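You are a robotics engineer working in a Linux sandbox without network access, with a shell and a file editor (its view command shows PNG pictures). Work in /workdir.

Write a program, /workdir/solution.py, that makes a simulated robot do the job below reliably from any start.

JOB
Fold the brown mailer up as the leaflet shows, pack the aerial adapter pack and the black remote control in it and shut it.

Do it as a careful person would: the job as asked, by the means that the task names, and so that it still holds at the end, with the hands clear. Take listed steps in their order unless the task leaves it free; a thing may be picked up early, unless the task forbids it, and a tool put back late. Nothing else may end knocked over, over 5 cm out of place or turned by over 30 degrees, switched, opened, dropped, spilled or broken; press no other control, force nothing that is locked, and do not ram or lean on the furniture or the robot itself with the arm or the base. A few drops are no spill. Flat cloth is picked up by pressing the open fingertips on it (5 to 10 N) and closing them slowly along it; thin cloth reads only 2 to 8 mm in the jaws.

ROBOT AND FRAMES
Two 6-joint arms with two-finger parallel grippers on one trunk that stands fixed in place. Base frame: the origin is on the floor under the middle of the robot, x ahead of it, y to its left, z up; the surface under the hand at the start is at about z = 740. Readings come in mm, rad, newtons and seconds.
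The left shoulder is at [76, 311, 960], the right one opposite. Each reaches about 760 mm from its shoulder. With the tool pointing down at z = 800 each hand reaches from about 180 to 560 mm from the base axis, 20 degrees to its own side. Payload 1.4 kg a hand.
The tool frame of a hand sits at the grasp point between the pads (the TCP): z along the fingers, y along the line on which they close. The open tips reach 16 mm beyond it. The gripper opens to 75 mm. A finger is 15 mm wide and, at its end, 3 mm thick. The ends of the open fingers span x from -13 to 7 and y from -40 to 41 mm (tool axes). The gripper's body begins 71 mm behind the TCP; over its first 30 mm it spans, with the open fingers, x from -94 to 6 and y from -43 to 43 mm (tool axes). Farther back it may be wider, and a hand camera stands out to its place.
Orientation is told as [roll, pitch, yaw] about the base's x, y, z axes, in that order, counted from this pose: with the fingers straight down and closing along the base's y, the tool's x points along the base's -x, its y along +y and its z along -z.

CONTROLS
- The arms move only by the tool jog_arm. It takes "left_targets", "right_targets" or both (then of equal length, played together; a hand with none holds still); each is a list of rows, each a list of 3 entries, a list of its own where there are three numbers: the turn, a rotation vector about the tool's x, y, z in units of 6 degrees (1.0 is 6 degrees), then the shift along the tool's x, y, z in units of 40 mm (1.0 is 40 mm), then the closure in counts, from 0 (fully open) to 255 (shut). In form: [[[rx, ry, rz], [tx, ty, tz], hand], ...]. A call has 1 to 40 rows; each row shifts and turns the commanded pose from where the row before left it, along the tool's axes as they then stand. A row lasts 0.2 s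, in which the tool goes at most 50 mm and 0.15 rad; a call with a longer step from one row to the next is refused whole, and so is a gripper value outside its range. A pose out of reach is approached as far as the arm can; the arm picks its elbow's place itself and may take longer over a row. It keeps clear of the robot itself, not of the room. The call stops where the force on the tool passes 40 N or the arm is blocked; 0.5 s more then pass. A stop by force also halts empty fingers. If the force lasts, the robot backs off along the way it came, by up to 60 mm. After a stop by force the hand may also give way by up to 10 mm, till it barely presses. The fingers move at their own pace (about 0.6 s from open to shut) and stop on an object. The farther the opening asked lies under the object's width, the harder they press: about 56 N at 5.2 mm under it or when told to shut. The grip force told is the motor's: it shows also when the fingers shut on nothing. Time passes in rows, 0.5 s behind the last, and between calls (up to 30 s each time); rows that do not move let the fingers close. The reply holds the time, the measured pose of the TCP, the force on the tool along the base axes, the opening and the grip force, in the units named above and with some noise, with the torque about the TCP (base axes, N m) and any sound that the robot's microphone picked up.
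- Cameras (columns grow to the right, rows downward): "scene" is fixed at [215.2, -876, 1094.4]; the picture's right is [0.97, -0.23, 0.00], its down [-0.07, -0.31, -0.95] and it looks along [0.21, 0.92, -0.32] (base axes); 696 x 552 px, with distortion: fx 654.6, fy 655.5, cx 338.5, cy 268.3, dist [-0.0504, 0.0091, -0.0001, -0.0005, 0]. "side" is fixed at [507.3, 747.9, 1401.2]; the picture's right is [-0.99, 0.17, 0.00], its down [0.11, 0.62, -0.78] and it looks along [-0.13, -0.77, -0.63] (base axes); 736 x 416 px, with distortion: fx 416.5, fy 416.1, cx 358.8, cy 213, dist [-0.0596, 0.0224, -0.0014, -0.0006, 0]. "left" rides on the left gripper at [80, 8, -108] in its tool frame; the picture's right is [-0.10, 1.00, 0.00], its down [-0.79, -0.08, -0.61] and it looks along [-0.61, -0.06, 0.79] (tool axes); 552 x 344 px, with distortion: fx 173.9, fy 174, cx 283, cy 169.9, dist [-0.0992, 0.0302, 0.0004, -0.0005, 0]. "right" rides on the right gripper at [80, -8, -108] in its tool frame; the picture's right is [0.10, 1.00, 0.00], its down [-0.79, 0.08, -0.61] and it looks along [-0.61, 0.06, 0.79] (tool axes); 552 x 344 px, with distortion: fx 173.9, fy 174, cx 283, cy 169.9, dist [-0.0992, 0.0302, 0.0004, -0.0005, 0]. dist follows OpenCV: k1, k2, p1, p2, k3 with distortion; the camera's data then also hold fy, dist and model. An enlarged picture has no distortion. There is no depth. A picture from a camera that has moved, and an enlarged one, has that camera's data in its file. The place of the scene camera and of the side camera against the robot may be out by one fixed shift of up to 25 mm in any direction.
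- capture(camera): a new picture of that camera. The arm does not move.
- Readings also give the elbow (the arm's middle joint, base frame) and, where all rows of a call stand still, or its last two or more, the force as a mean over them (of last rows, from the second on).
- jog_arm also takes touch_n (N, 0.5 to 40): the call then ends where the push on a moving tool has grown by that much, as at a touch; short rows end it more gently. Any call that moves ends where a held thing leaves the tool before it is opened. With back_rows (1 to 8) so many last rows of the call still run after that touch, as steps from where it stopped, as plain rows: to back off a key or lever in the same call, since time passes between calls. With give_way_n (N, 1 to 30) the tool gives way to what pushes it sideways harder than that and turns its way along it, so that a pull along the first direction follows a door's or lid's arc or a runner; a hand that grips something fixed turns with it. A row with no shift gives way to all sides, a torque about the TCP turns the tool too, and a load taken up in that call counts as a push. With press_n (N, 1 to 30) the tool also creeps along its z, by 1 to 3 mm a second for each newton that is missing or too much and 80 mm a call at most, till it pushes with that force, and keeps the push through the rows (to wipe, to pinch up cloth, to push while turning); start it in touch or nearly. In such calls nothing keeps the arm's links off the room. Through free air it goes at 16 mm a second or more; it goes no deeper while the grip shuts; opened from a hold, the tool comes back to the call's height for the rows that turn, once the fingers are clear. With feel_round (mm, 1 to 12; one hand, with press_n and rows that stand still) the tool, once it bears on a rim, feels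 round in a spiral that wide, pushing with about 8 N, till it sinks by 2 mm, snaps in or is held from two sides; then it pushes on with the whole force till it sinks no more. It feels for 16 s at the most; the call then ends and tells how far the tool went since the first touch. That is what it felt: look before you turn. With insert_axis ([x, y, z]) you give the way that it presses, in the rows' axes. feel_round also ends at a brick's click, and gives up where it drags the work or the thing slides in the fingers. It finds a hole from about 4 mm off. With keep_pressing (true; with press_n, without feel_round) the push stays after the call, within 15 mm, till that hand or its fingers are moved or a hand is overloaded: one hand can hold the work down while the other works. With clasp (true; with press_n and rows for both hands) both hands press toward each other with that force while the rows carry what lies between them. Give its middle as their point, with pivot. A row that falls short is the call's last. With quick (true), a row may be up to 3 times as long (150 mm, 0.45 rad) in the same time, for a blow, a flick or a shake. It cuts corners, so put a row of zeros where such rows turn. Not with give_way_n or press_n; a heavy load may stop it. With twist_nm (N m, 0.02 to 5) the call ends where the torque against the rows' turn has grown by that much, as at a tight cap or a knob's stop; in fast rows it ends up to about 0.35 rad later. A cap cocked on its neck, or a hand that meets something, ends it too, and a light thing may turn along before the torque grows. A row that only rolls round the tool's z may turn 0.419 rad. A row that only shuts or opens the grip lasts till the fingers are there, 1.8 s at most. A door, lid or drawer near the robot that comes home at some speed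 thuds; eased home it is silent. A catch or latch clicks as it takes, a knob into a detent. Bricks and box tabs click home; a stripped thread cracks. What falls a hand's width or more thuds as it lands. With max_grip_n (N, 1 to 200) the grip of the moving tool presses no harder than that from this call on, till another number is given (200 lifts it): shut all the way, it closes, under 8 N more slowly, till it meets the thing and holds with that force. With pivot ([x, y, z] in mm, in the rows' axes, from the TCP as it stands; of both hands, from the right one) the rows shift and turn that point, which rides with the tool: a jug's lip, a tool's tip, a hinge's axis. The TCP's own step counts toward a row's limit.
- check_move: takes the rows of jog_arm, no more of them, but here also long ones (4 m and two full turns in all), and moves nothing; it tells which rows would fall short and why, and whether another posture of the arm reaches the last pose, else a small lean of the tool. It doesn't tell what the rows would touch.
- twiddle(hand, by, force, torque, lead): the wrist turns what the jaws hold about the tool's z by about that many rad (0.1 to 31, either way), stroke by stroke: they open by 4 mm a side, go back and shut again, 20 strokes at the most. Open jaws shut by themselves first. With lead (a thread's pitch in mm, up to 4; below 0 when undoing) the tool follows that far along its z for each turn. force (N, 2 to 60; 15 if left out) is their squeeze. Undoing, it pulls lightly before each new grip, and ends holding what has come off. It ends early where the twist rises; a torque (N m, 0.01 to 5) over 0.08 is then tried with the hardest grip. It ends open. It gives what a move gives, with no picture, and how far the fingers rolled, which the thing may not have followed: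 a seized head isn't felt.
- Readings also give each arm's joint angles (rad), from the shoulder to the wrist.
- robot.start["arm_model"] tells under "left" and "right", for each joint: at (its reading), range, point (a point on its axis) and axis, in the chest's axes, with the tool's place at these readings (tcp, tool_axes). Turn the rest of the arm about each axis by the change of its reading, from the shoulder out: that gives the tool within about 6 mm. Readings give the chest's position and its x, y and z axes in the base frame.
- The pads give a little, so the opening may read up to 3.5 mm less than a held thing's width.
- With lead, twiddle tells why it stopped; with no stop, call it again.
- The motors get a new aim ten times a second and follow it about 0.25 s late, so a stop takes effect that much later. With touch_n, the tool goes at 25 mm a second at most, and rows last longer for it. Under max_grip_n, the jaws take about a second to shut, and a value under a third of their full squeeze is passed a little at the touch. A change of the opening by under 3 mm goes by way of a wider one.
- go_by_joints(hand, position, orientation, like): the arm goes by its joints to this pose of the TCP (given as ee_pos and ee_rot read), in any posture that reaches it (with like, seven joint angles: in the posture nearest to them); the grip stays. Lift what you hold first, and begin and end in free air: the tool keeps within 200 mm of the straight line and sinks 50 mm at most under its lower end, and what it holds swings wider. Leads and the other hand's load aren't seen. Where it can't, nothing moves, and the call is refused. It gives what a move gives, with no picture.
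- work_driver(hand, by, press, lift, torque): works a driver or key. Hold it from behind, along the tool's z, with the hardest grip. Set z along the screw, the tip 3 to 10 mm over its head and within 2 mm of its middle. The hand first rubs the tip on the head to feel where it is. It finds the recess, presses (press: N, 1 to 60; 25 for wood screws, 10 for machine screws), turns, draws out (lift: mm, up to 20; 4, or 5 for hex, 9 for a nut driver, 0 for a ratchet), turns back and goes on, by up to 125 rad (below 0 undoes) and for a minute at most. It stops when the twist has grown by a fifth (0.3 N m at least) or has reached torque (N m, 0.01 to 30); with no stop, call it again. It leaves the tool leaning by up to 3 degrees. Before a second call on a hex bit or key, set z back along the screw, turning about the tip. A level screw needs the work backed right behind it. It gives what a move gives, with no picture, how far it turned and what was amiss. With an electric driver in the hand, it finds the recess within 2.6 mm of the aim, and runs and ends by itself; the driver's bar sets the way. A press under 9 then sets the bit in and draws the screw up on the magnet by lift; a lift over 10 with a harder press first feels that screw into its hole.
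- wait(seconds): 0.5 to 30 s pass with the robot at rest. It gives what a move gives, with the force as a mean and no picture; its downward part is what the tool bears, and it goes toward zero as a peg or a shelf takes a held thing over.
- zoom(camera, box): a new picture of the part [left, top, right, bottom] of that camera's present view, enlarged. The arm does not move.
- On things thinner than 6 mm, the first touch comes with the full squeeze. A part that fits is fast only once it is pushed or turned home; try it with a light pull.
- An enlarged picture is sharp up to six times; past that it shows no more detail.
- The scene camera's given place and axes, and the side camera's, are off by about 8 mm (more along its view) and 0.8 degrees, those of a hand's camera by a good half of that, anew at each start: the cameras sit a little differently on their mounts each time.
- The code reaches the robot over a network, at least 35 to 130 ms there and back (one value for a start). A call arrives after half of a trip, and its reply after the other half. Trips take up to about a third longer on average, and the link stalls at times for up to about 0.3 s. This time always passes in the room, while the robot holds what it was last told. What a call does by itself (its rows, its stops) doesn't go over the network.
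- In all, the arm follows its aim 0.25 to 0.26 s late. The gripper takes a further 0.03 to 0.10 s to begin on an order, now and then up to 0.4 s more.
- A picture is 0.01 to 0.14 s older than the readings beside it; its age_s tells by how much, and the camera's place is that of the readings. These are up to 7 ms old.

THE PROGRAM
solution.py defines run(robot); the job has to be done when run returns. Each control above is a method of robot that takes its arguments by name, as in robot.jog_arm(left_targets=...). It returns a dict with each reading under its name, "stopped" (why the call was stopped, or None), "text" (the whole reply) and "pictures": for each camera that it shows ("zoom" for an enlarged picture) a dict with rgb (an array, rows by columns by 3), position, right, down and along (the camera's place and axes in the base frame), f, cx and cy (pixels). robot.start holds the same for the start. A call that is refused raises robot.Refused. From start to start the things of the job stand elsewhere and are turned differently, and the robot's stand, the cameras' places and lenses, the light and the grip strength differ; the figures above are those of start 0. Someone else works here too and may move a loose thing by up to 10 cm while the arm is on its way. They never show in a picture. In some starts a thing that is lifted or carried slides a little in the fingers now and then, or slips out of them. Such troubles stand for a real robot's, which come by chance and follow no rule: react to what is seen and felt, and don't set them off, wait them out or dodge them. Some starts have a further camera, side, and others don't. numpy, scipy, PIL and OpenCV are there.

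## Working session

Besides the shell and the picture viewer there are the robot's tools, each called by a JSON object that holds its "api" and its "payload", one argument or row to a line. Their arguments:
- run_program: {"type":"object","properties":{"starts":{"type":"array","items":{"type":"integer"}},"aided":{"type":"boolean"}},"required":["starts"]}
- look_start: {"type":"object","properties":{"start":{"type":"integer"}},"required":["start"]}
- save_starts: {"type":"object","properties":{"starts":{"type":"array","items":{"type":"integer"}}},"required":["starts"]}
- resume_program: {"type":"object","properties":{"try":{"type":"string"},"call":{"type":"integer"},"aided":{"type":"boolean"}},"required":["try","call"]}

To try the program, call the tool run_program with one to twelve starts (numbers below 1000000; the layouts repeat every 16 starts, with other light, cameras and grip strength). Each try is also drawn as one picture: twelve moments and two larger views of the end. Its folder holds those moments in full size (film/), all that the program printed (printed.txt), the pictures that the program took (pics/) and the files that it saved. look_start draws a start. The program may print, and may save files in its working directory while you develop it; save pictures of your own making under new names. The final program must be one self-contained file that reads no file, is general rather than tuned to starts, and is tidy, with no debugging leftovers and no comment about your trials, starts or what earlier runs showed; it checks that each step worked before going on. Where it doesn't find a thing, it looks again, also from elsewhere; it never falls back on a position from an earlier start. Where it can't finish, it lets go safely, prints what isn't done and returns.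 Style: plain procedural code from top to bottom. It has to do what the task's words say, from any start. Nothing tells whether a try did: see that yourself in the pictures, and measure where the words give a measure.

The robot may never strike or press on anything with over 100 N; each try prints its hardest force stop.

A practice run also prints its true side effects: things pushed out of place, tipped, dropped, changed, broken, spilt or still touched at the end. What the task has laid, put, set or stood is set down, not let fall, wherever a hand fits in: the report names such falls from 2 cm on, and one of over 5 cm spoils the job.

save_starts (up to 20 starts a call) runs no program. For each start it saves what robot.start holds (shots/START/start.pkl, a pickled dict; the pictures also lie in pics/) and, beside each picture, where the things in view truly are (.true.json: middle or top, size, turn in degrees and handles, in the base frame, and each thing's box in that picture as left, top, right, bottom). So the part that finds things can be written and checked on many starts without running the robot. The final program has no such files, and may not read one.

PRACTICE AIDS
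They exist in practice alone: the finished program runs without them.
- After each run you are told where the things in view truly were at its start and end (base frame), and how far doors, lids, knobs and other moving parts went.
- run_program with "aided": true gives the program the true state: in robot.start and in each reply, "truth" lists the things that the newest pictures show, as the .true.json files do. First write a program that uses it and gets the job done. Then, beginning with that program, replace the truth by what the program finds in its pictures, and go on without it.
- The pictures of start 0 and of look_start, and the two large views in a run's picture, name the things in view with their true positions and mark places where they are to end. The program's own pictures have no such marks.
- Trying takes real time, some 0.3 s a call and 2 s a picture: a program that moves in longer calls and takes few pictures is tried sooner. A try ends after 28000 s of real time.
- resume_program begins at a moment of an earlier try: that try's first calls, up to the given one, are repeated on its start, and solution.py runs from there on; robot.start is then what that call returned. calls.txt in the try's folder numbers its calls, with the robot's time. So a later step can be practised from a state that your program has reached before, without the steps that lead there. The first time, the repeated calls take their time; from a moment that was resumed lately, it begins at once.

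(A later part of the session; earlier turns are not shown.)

{"api": "run_program", "payload": {
  "starts": [13]
}}

```text
start 13: the program ran to its end; ended at 7 s after 14 calls; force stops 0; side effects: none; picture: runs/005_start13/film.png
truly, at the start (base frame, mm): brown mailer middle [414.0, -37.0, 741.0], turned -101.0 degrees; aerial adapter pack middle [419.0, -401.0, 750.0], turned 83.0 degrees; brown mailer inside top [418.0, -37.0, 743.0], turned -101.0 degrees; black remote control middle [520.0, 355.0, 749.0], turned 134.0 degrees; brown mailer right front ear middle [307.0, -133.0, 741.0], turned to -0.0 degrees (shut 90.0, open 0.0); brown mailer right outer wall middle [390.0, -159.0, 741.0], turned to -0.0 degrees (shut 90.0, open 0.0); brown mailer right wall top middle [383.0, -193.0, 741.0], turned to 0.0 degrees (shut 90.0, open 0.0); brown mailer right inner wall middle [377.0, -227.0, 741.0], turned to 0.0 degrees (shut 90.0, open 0.0); brown mailer front wall middle [328.0, -20.0, 741.0], turned to 0.0 degrees (shut 90.0, open 0.0); brown mailer right back ear middle [477.0, -166.0, 741.0], turned to 0.0 degrees (shut 90.0, open 0.0); brown mailer back wall middle [501.0, -54.0, 741.0], turned to -0.0 degrees (shut 90.0, open 0.0); brown mailer left front ear middle [351.0, 93.0, 741.0], turned to -0.0 degrees (shut 90.0, open 0.0); brown mailer right lid wing middle [565.0, -174.0, 741.0], turned to 0.0 degrees (shut 90.0, open 0.0); brown mailer left outer wall middle [438.0, 86.0, 741.0], turned to -0.0 degrees (shut 90.0, open 0.0); brown mailer lid middle [585.0, -70.0, 741.0], turned to -0.0 degrees (shut 90.0, open 0.0); brown mailer left back ear middle [521.0, 59.0, 741.0], turned to 0.0 degrees (shut 90.0,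 open 0.0)
truly, at the end (base frame, mm): brown mailer middle [414.0, -37.0, 741.0], turned -101.0 degrees; aerial adapter pack middle [419.0, -401.0, 750.0], turned 83.0 degrees; brown mailer inside top [418.0, -37.0, 743.0], turned -101.0 degrees; black remote control middle [520.0, 355.0, 749.0], turned 134.0 degrees; brown mailer right front ear middle [307.0, -133.0, 741.0], turned to -0.0 degrees (shut 90.0, open 0.0); brown mailer right outer wall middle [390.0, -159.0, 741.0], turned to -0.0 degrees (shut 90.0, open 0.0); brown mailer right wall top middle [383.0, -193.0, 741.0], turned to 0.0 degrees (shut 90.0, open 0.0); brown mailer right inner wall middle [377.0, -227.0, 741.0], turned to 0.0 degrees (shut 90.0, open 0.0); brown mailer front wall middle [328.0, -20.0, 741.0], turned to 0.0 degrees (shut 90.0, open 0.0); brown mailer right back ear middle [477.0, -166.0, 741.0], turned to 0.0 degrees (shut 90.0, open 0.0); brown mailer back wall middle [501.0, -54.0, 741.0], turned to -0.0 degrees (shut 90.0, open 0.0); brown mailer left front ear middle [351.0, 93.0, 741.0], turned to -0.0 degrees (shut 90.0, open 0.0); brown mailer right lid wing middle [565.0, -174.0, 741.0], turned to 0.0 degrees (shut 90.0, open 0.0); brown mailer left outer wall middle [438.0, 86.0, 741.0], turned to -0.0 degrees (shut 90.0, open 0.0); brown mailer lid middle [585.0, -70.0, 741.0], turned to -0.0 degrees (shut 90.0, open 0.0); brown mailer left back ear middle [521.0, 59.0, 741.0], turned to 0.0 degrees (shut 90.0, open 0.0)
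truly, parts that move: brown mailer right front ear turns from 90 (shut) to 0 (open) degrees: -0 at the start, -0 to -0 on the way, -0 at the end; brown mailer right outer wall turns from 90 (shut) to 0 (open) degrees: -0 at the start, -0 to -0 on the way, -0 at the end; brown mailer right wall top turns from 90 (shut) to 0 (open) degrees: 0 at the start, 0 to 0 on the way, 0 at the end; brown mailer right inner wall turns from 90 (shut) to 0 (open) degrees: 0 at the start, 0 to 0 on the way, 0 at the end; brown mailer front wall turns from 90 (shut) to 0 (open) degrees: 0 at the start, 0 to 0 on the way, 0 at the end; brown mailer right back ear turns from 90 (shut) to 0 (open) degrees: 0 at the start, 0 to 0 on the way, 0 at the end; brown mailer back wall turns from 90 (shut) to 0 (open) degrees: -0 at the start, -0 to -0 on the way, -0 at the end; brown mailer left front ear turns from 90 (shut) to 0 (open) degrees: -0 at the start, -0 to -0 on the way, -0 at the end
 1.0 None [302.1, -143.6, 987.8] [0.005, 0.0, -0.003] 74.8 [271.8, 447.3, 1005.3] [0.012, 0.0, 0.003] 74.9
rot 2.4 None [302.1, -143.7, 987.8] [0.005, 0.0, -0.003] 74.8 [272.5, 447.6, 1005.3] [0.011, 0.009, -0.78] 74.9
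rot 3.8 None [302.1, -143.7, 987.8] [0.005, 0.0, -0.003] 74.8 [272.4, 446.7, 1005.2] [0.005, 0.016, -1.565] 74.9
shut 5.3 None [302.1, -143.7, 987.8] [0.005, 0.0, -0.003] 74.8 [271.4, 446.6, 1004.8] [-0.002, 0.012, -1.569] 0.0
shut 6.9 None [302.1, -143.7, 987.8] [0.005, 0.0, -0.003] 74.8 [270.4, 446.1, 1004.6] [0.012, 0.001, 0.004] 0.0
16.152519464492798
```

```bash
cd /workdir; cat runs/005*/printed.txt; ls runs/005*/pics | grep png
```

```text
 1.0 None [302.1, -143.6, 987.8] [0.005, 0.0, -0.003] 74.8 [271.8, 447.3, 1005.3] [0.012, 0.0, 0.003] 74.9
rot 2.4 None [302.1, -143.7, 987.8] [0.005, 0.0, -0.003] 74.8 [272.5, 447.6, 1005.3] [0.011, 0.009, -0.78] 74.9
rot 3.8 None [302.1, -143.7, 987.8] [0.005, 0.0, -0.003] 74.8 [272.4, 446.7, 1005.2] [0.005, 0.016, -1.565] 74.9
shut 5.3 None [302.1, -143.7, 987.8] [0.005, 0.0, -0.003] 74.8 [271.4, 446.6, 1004.8] [-0.002, 0.012, -1.569] 0.0
shut 6.9 None [302.1, -143.7, 987.8] [0.005, 0.0, -0.003] 74.8 [270.4, 446.1, 1004.6] [0.012, 0.001, 0.004] 0.0
16.152519464492798
000_left.png
000_right.png
000_scene.png
000_side.png
002_zoom.png
004_zoom.png
006_zoom.png
007_left.png
008_zoom.png
011_zoom.png
012_left.png
013_zoom.png
015_zoom.png
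```

```bash
cd /workdir; cat > w/mont.py <<'E'
import sys,cv2,numpy as np,os
def mont(files,out,cols=3,W=640):
    ims=[]
    for f in files:
        im=cv2.imread(f); im=cv2.resize(im,(W,int(im.shape[0]*W/im.shape[1])),interpolation=cv2.INTER_AREA)
        cv2.putText(im,os.path.basename(f)[:-4],(5,18),0,0.55,(0,255,255),1); ims.append(im)
    rows=[]
    for i in range(0,len(ims),cols):
        r=ims[i:i+cols];H=max(x.shape[0] for x in r)
        r=[np.pad(x,((0,H-x.shape[0]),(0,0),(0,0))) for x in r]
        while len(r)<cols:r.append(np.zeros_like(r[0]))
        rows.append(np.hstack(r))
    cv2.imwrite(out,np.vstack(rows))
if __name__=='__main__':
    mont(sys.argv[3:],'/workdir/w/m.png',int(sys.argv[1]),int(sys.argv[2]))
E
cd runs/005*/pics; python3 /workdir/w/mont.py 3 600 002_zoom.png 004_zoom.png 006_zoom.png 011_zoom.png 015_zoom.png 007_left.png 008_zoom.png 012_left.png 013_zoom.png
```

```text
(no output)
```

View /workdir/w/m.png

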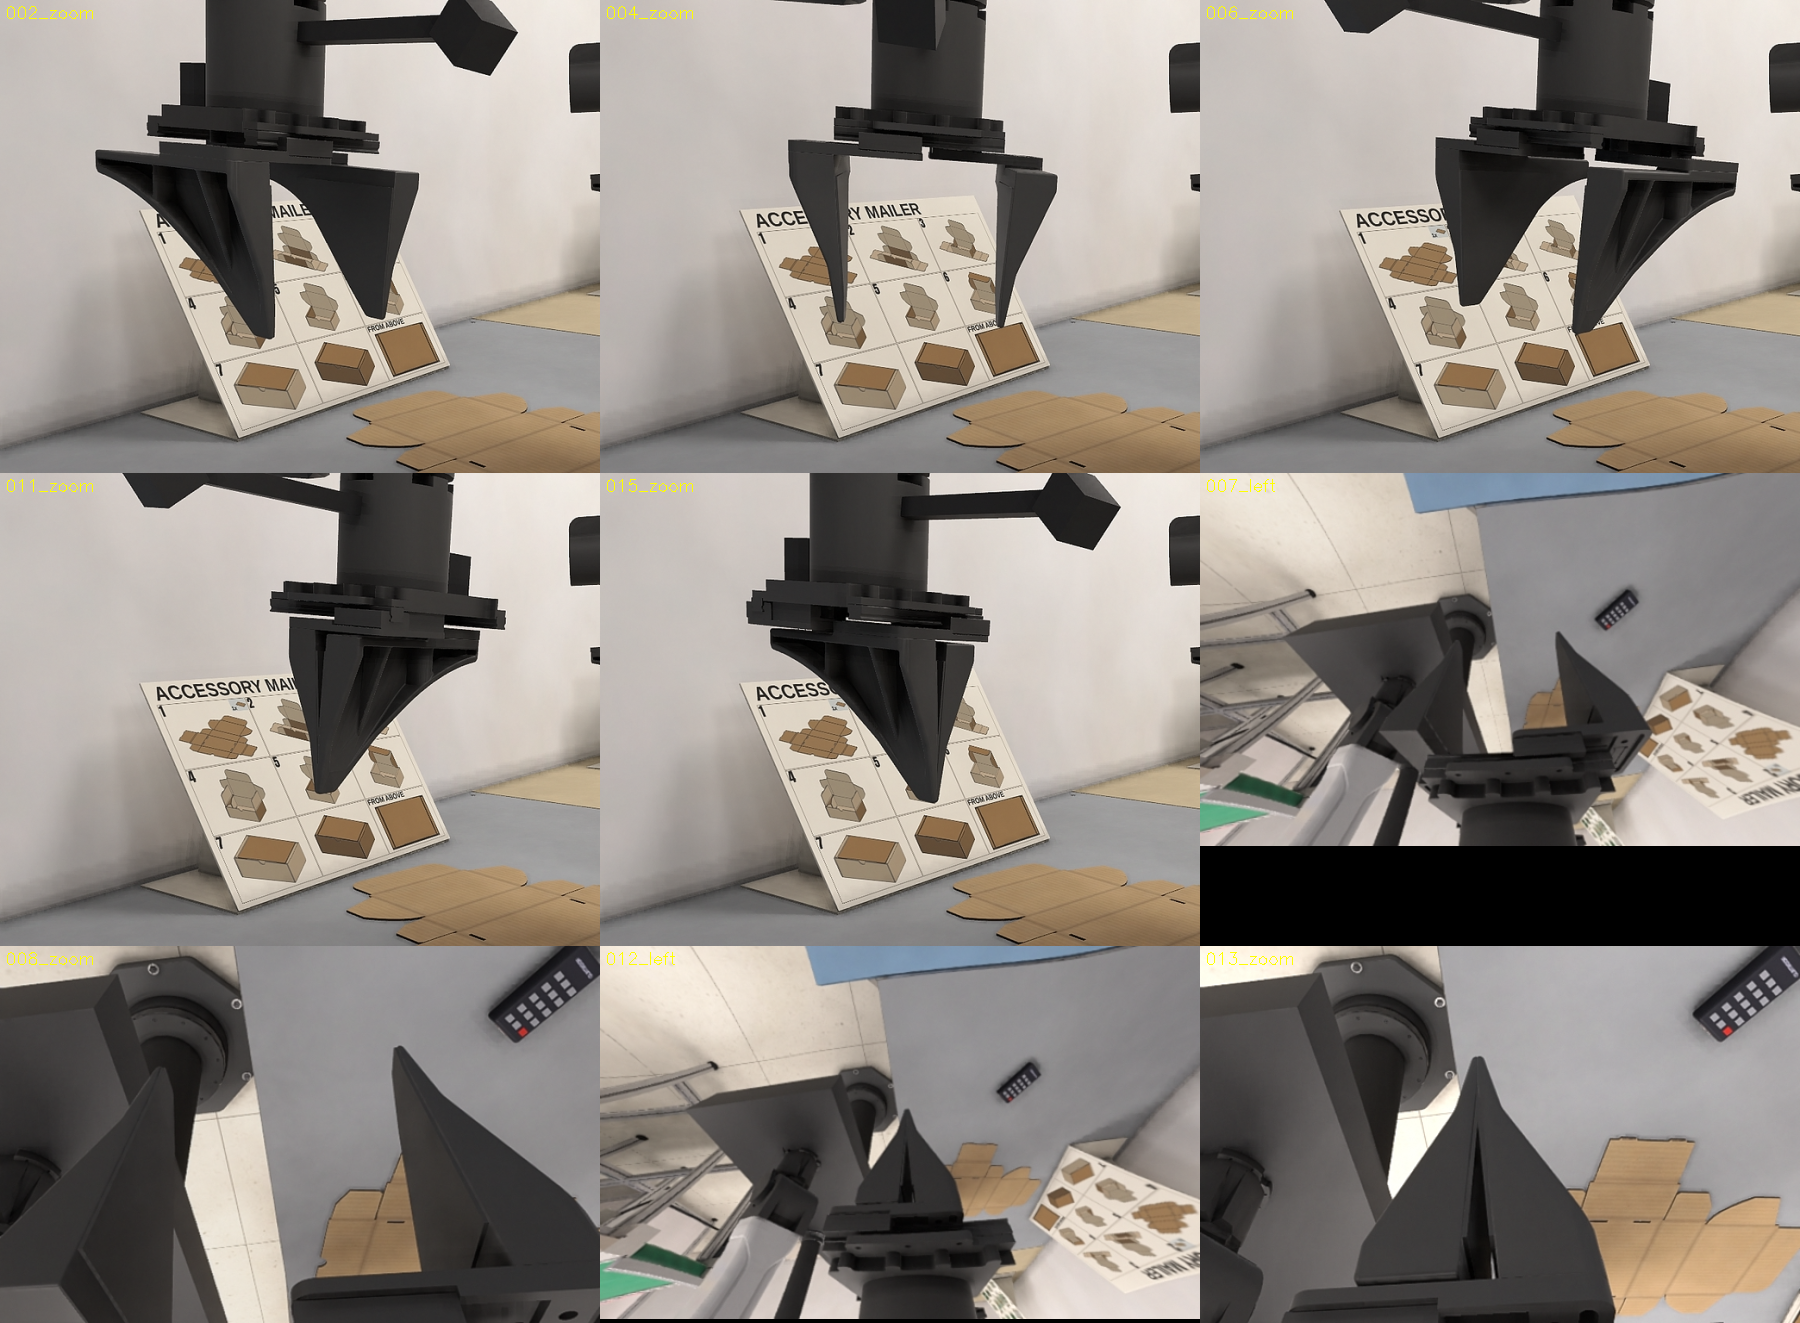

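```bash
cd /workdir; cat > solution.py <<'E'
from PIL import Image
import numpy as np, cv2, time, os, sys
def run(robot):
    p=robot.start['pictures']['side']
    c=np.array([414,-37,743.]);a=np.radians(-101)
    U=np.array([np.cos(a),np.sin(a),0]);V=np.array([-np.sin(a),np.cos(a),0])
    Z=[[0,0,0],[0,0,0],0]
    robot.jog_arm(right_targets=[[[0,0,0],[0,-1,0],0]]*7+[Z])
    for u in (-140,0,140):
        for v in (-70,30,130,230):
            X=c+u*U+v*V-p['position']
            x=p['cx']+p['f']*(X@p['right'])/(X@p['along']);y=p['cy']+p['f']*(X@p['down'])/(X@p['along'])
            robot.zoom(camera='side',box=[int(x-70),int(y-40),int(x+70),int(y+40)])
E

```

```text
(no output)
```

{"api": "run_program", "payload": {
  "starts": [13]
}}

```text
start 13: the program ran to its end; ended at 3 s after 13 calls; force stops 0; side effects: none; picture: runs/006_start13/film.png
truly, at the start (base frame, mm): brown mailer middle [414.0, -37.0, 741.0], turned -101.0 degrees; aerial adapter pack middle [419.0, -401.0, 750.0], turned 83.0 degrees; brown mailer inside top [418.0, -37.0, 743.0], turned -101.0 degrees; black remote control middle [520.0, 355.0, 749.0], turned 134.0 degrees; brown mailer right front ear middle [307.0, -133.0, 741.0], turned to -0.0 degrees (shut 90.0, open 0.0); brown mailer right outer wall middle [390.0, -159.0, 741.0], turned to -0.0 degrees (shut 90.0, open 0.0); brown mailer right wall top middle [383.0, -193.0, 741.0], turned to 0.0 degrees (shut 90.0, open 0.0); brown mailer right inner wall middle [377.0, -227.0, 741.0], turned to 0.0 degrees (shut 90.0, open 0.0); brown mailer front wall middle [328.0, -20.0, 741.0], turned to 0.0 degrees (shut 90.0, open 0.0); brown mailer right back ear middle [477.0, -166.0, 741.0], turned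 to 0.0 degrees (shut 90.0, open 0.0); brown mailer back wall middle [501.0, -54.0, 741.0], turned to -0.0 degrees (shut 90.0, open 0.0); brown mailer left front ear middle [351.0, 93.0, 741.0], turned to -0.0 degrees (shut 90.0, open 0.0); brown mailer right lid wing middle [565.0, -174.0, 741.0], turned to 0.0 degrees (shut 90.0, open 0.0); brown mailer left outer wall middle [438.0, 86.0, 741.0], turned to -0.0 degrees (shut 90.0, open 0.0); brown mailer lid middle [585.0, -70.0, 741.0], turned to -0.0 degrees (shut 90.0, open 0.0); brown mailer left back ear middle [521.0, 59.0, 741.0], turned to 0.0 degrees (shut 90.0, open 0.0)
truly, at the end (base frame, mm): brown mailer middle [414.0, -37.0, 741.0], turned -101.0 degrees; aerial adapter pack middle [419.0, -401.0, 750.0], turned 83.0 degrees; brown mailer inside top [418.0, -37.0, 743.0], turned -101.0 degrees; black remote control middle [520.0, 355.0, 749.0], turned 134.0 degrees; brown mailer right inner wall middle [377.0, -227.0, 741.0], turned to 0.0 degrees (shut 90.0, open 0.0); brown mailer right wall top middle [383.0, -193.0, 741.0], turned to 0.0 degrees (shut 90.0, open 0.0); brown mailer right outer wall middle [390.0, -159.0, 741.0], turned to -0.0 degrees (shut 90.0, open 0.0); brown mailer right front ear middle [307.0, -133.0, 741.0], turned to -0.0 degrees (shut 90.0, open 0.0); brown mailer right back ear middle [477.0, -166.0, 741.0], turned to 0.0 degrees (shut 90.0, open 0.0); brown mailer right lid wing middle [565.0, -174.0, 741.0], turned to 0.0 degrees (shut 90.0, open 0.0); brown mailer left inner wall middle [452.0, 154.0, 741.0], turned to 0.0 degrees (shut 90.0, open 0.0)
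truly, parts that move: brown mailer right front ear turns from 90 (shut) to 0 (open) degrees: -0 at the start, -0 to -0 on the way, -0 at the end; brown mailer right outer wall turns from 90 (shut) to 0 (open) degrees: -0 at the start, -0 to -0 on the way, -0 at the end; brown mailer right wall top turns from 90 (shut) to 0 (open) degrees: 0 at the start, 0 to 0 on the way, 0 at the end; brown mailer right inner wall turns from 90 (shut) to 0 (open) degrees: 0 at the start, 0 to 0 on the way, 0 at the end; brown mailer front wall turns from 90 (shut) to 0 (open) degrees: 0 at the start, 0 to 0 on the way, 0 at the end; brown mailer right back ear turns from 90 (shut) to 0 (open) degrees: 0 at the start, 0 to 0 on the way, 0 at the end; brown mailer back wall turns from 90 (shut) to 0 (open) degrees: -0 at the start, -0 to -0 on the way, -0 at the end; brown mailer left front ear turns from 90 (shut) to 0 (open) degrees: -0 at the start, -0 to -0 on the way, -0 at the end
```

```bash
cd /workdir; cat > w/rect.py <<'E'
import cv2,numpy as np,json,glob
c=np.array([414,-37,743.]);a=np.radians(-101)
U=np.array([np.cos(a),np.sin(a),0]);V=np.array([-np.sin(a),np.cos(a),0])
k=4
uu,vv=np.meshgrid(np.arange(-260,260,1/k),np.arange(320,-150,-1/k))
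X=c+uu[...,None]*U+vv[...,None]*V
acc=np.zeros(uu.shape+(3,));W=np.zeros(uu.shape)
for f in sorted(glob.glob('runs/006*/pics/*zoom.png')):
    p=json.load(open(f[:-3]+'json'));im=cv2.imread(f)
    Y=X-p['position'];z=Y@p['along']
    x=(p['cx']+p['f']*(Y@p['right'])/z).astype('f4');y=(p['cy']+p['f']*(Y@p['down'])/z).astype('f4')
    w=np.clip(np.minimum(np.minimum(x,im.shape[1]-x),np.minimum(y,im.shape[0]-y))-3,0,60)**2
    acc+=cv2.remap(im,x,y,cv2.INTER_CUBIC)*w[...,None];W+=w
cv2.imwrite('w/rect.png',acc/np.maximum(W,1e-6)[...,None])
print(p)
E
python3 w/rect.py
```

```text
{'position': [236.7, 525.9, 1639.8], 'right': [-0.9477, -0.3193, 0.0], 'down': [-0.2649, 0.7861, -0.5585], 'along': [0.1783, -0.5293, -0.8295], 'f': 2345.0, 'cx': 605.6, 'cy': 570.9, 'age_s': 0.036}[ WARN:0@6.296] global loadsave.cpp:1063 imwrite_ Unsupported depth image for selected encoder is fallbacked to CV_8U.
```

View /workdir/w/rect.png

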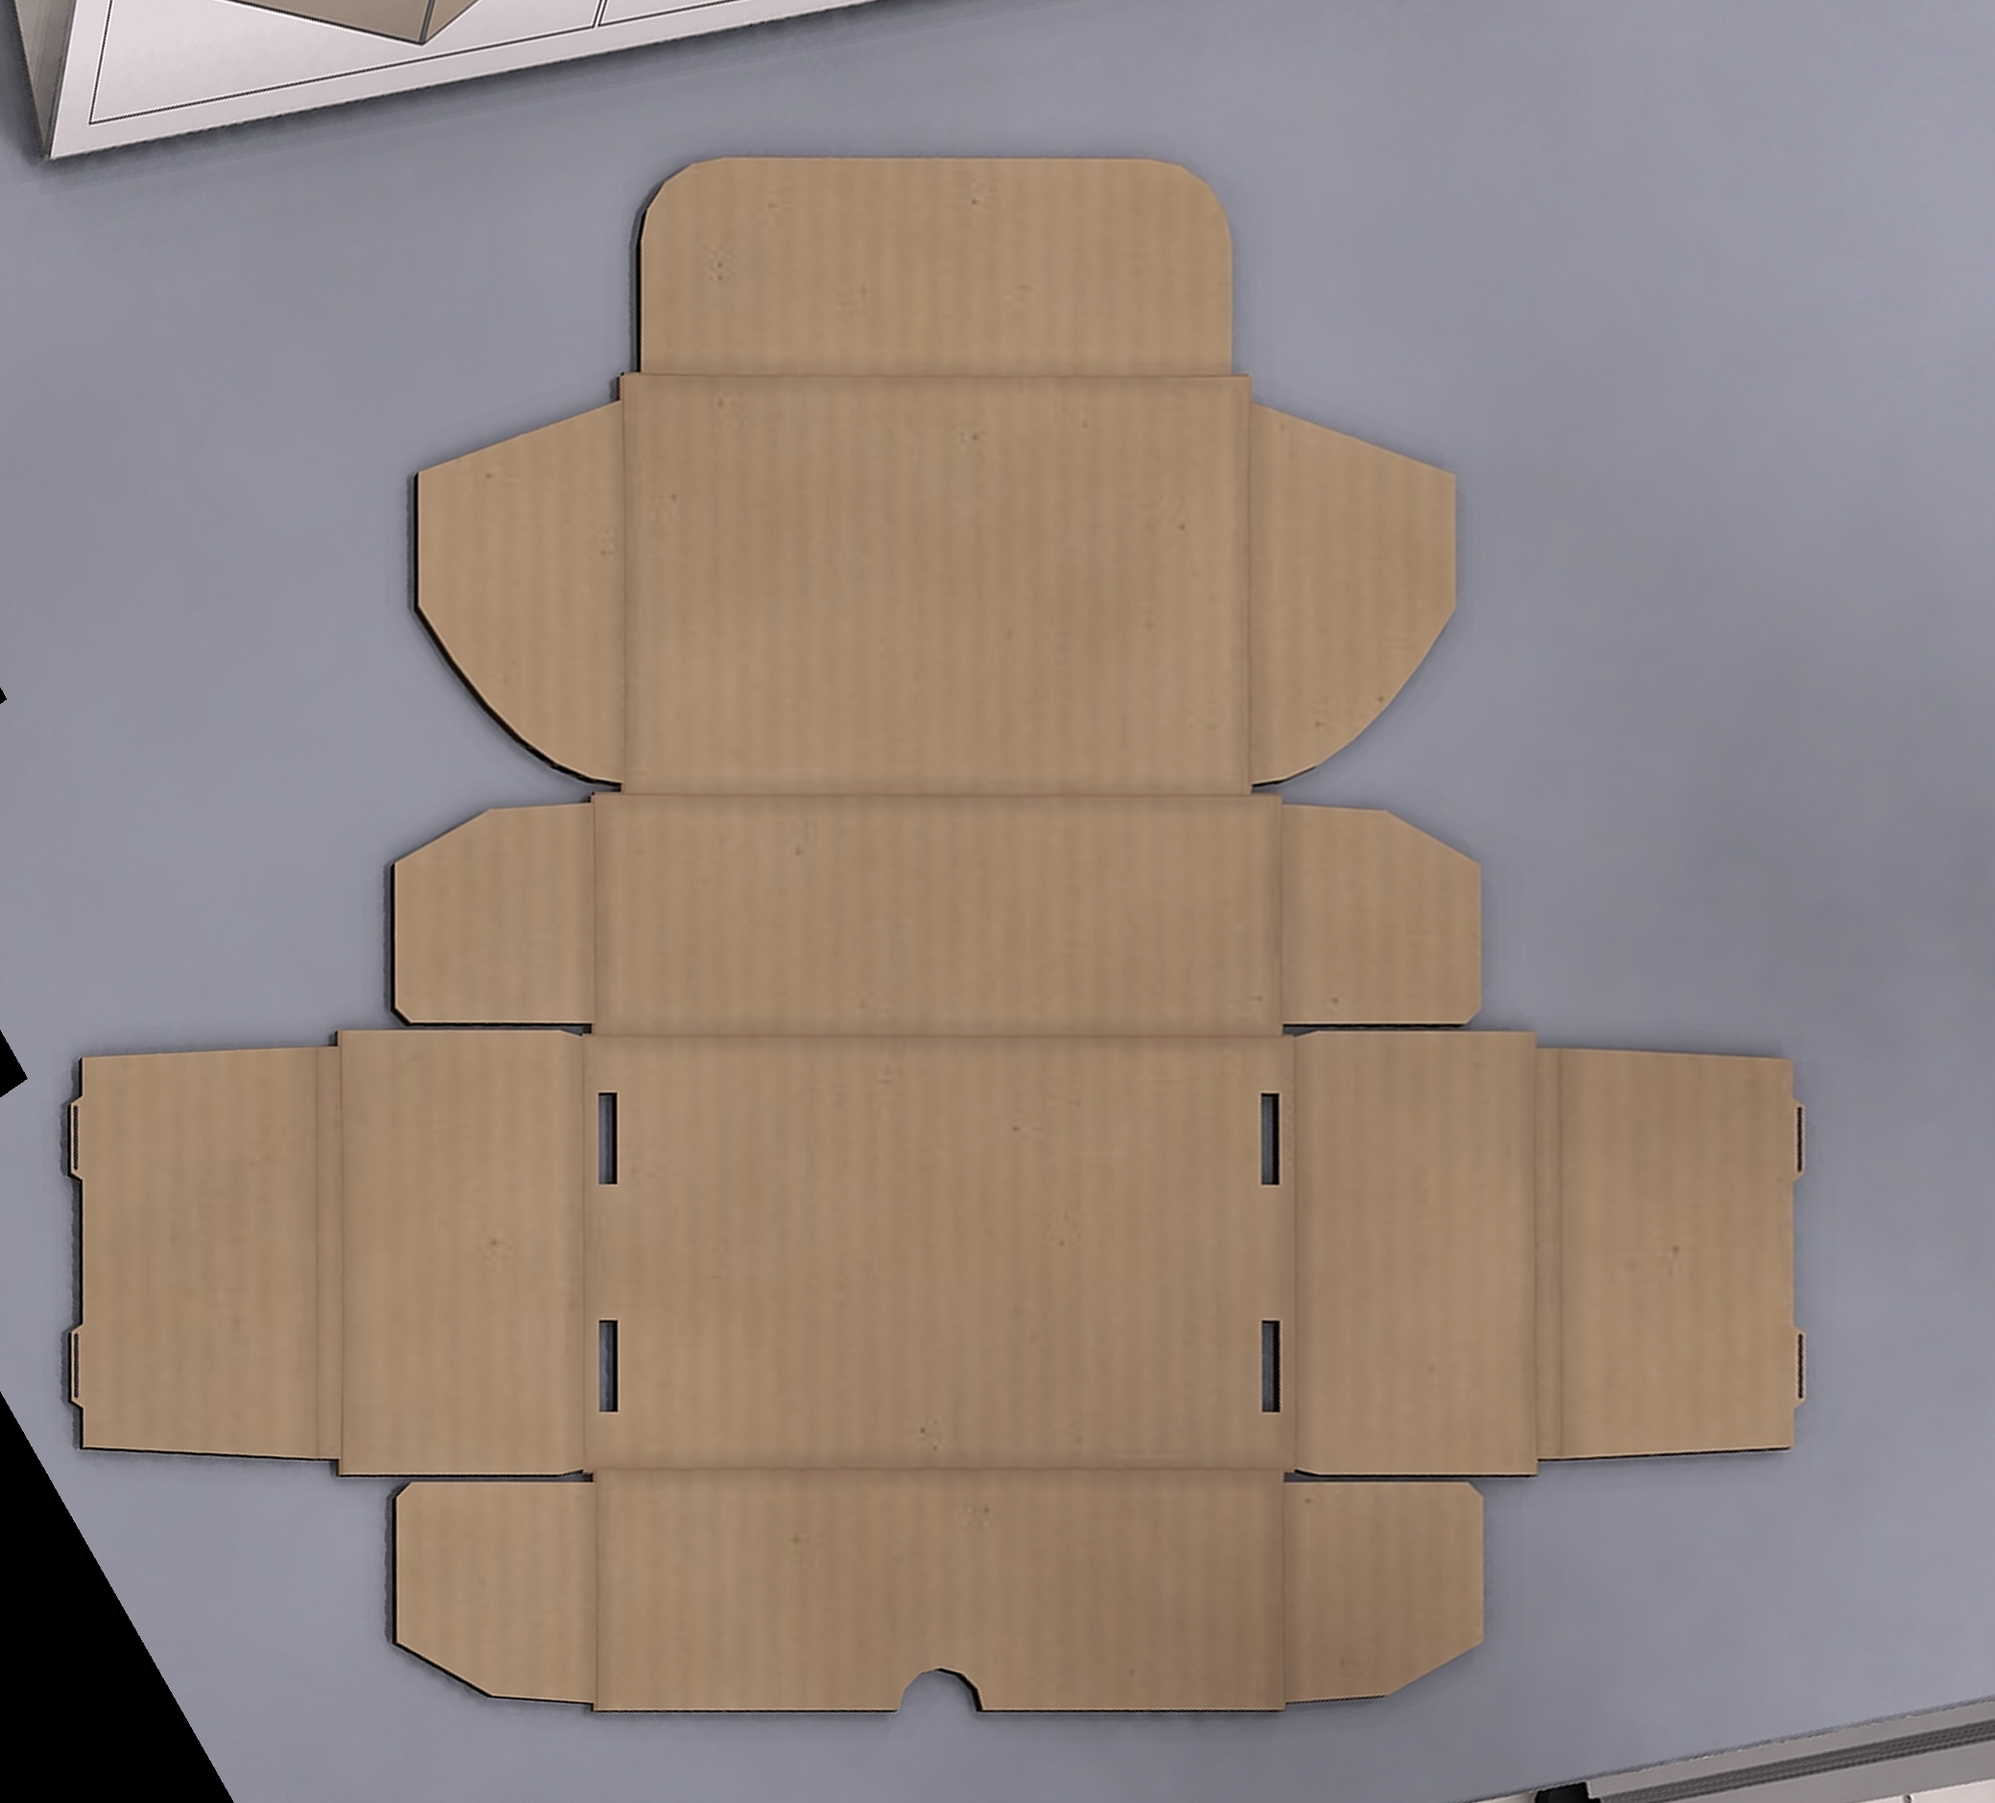

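```bash
cd /workdir; cat > w/grip.py <<'E'
import cv2,numpy as np,json
from scipy.spatial.transform import Rotation as Ro
D='runs/005_start13/pics/'
for n in ('002','004','006','015'):
    print(n, json.load(open(D+n+'_zoom.json')), cv2.imread(D+n+'_zoom.png').shape)
# rectify onto planes of the tool frame
R0=np.diag([-1.,1,-1])
def rect(n,pos,rot,plane,off):
    p=json.load(open(D+n+'_zoom.json'));im=cv2.imread(D+n+'_zoom.png')
    R=Ro.from_euler('xyz',rot).as_matrix()@R0
    k=4
    a,z=np.meshgrid(np.arange(-120,120,1/k),np.arange(-150,40,1/k))
    L=np.stack([a,a*0+off,z],-1) if plane=='xz' else np.stack([a*0+off,a,z],-1)
    Y=np.array(pos)+L@R.T-p['position'];zz=Y@p['along']
    x=(p['cx']+p['f']*(Y@p['right'])/zz).astype('f4');y=(p['cy']+p['f']*(Y@p['down'])/zz).astype('f4')
    o=cv2.remap(im,x,y,cv2.INTER_CUBIC); o=(255*(o/255.)**.55).astype('u1')
    for g in range(-120,120,10):
        cv2.line(o,((g+120)*k,0),((g+120)*k,760),(0,0,255) if g==0 else (200,200,0),1)
        if g%20==0:cv2.putText(o,str(g),((g+120)*k,750),0,.4,(0,0,255))
    for g in range(-150,40,10):
        cv2.line(o,(0,(g+150)*k),(960,(g+150)*k),(0,0,255) if g==0 else (200,200,0),1)
        cv2.putText(o,str(g),(0,(g+150)*k),0,.4,(0,0,255))
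    return o
a=rect('002',[271.8,447.3,1005.3],[.012,0,.003],'xz',-38)
b=rect('004',[272.5,447.6,1005.3],[.011,.009,-.78],'yz',5)
c=rect('015',[270.4,446.1,1004.6],[.012,.001,.004],'xz',0)
d=rect('011',[271.4,446.6,1004.8],[-.002,.012,-1.569],'yz',5)
cv2.imwrite('w/m.png',np.vstack([np.hstack([a,b]),np.hstack([c,d])]))
E
python3 w/grip.py
```

```text
002 {'position': [-32.0, 765.5, 1090.3], 'right': [-0.8393, -0.5437, 0.0], 'down': [-0.135, 0.2085, -0.9687], 'along': [0.5266, -0.813, -0.2484], 'f': 971.0, 'cx': 569.4, 'cy': 421.6, 'age_s': 0.033} (549, 696, 3)
004 {'position': [-32.0, 765.5, 1090.3], 'right': [-0.8393, -0.5437, 0.0], 'down': [-0.135, 0.2085, -0.9687], 'along': [0.5266, -0.813, -0.2484], 'f': 971.0, 'cx': 569.4, 'cy': 421.6, 'age_s': 0.042} (549, 696, 3)
006 {'position': [-32.0, 765.5, 1090.3], 'right': [-0.8393, -0.5437, 0.0], 'down': [-0.135, 0.2085, -0.9687], 'along': [0.5266, -0.813, -0.2484], 'f': 971.0, 'cx': 569.4, 'cy': 421.6, 'age_s': 0.04} (549, 696, 3)
015 {'position': [-32.0, 765.5, 1090.3], 'right': [-0.8393, -0.5437, 0.0], 'down': [-0.135, 0.2085, -0.9687], 'along': [0.5266, -0.813, -0.2484], 'f': 971.0, 'cx': 569.4, 'cy': 421.6, 'age_s': 0.027} (549, 696, 3)
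```

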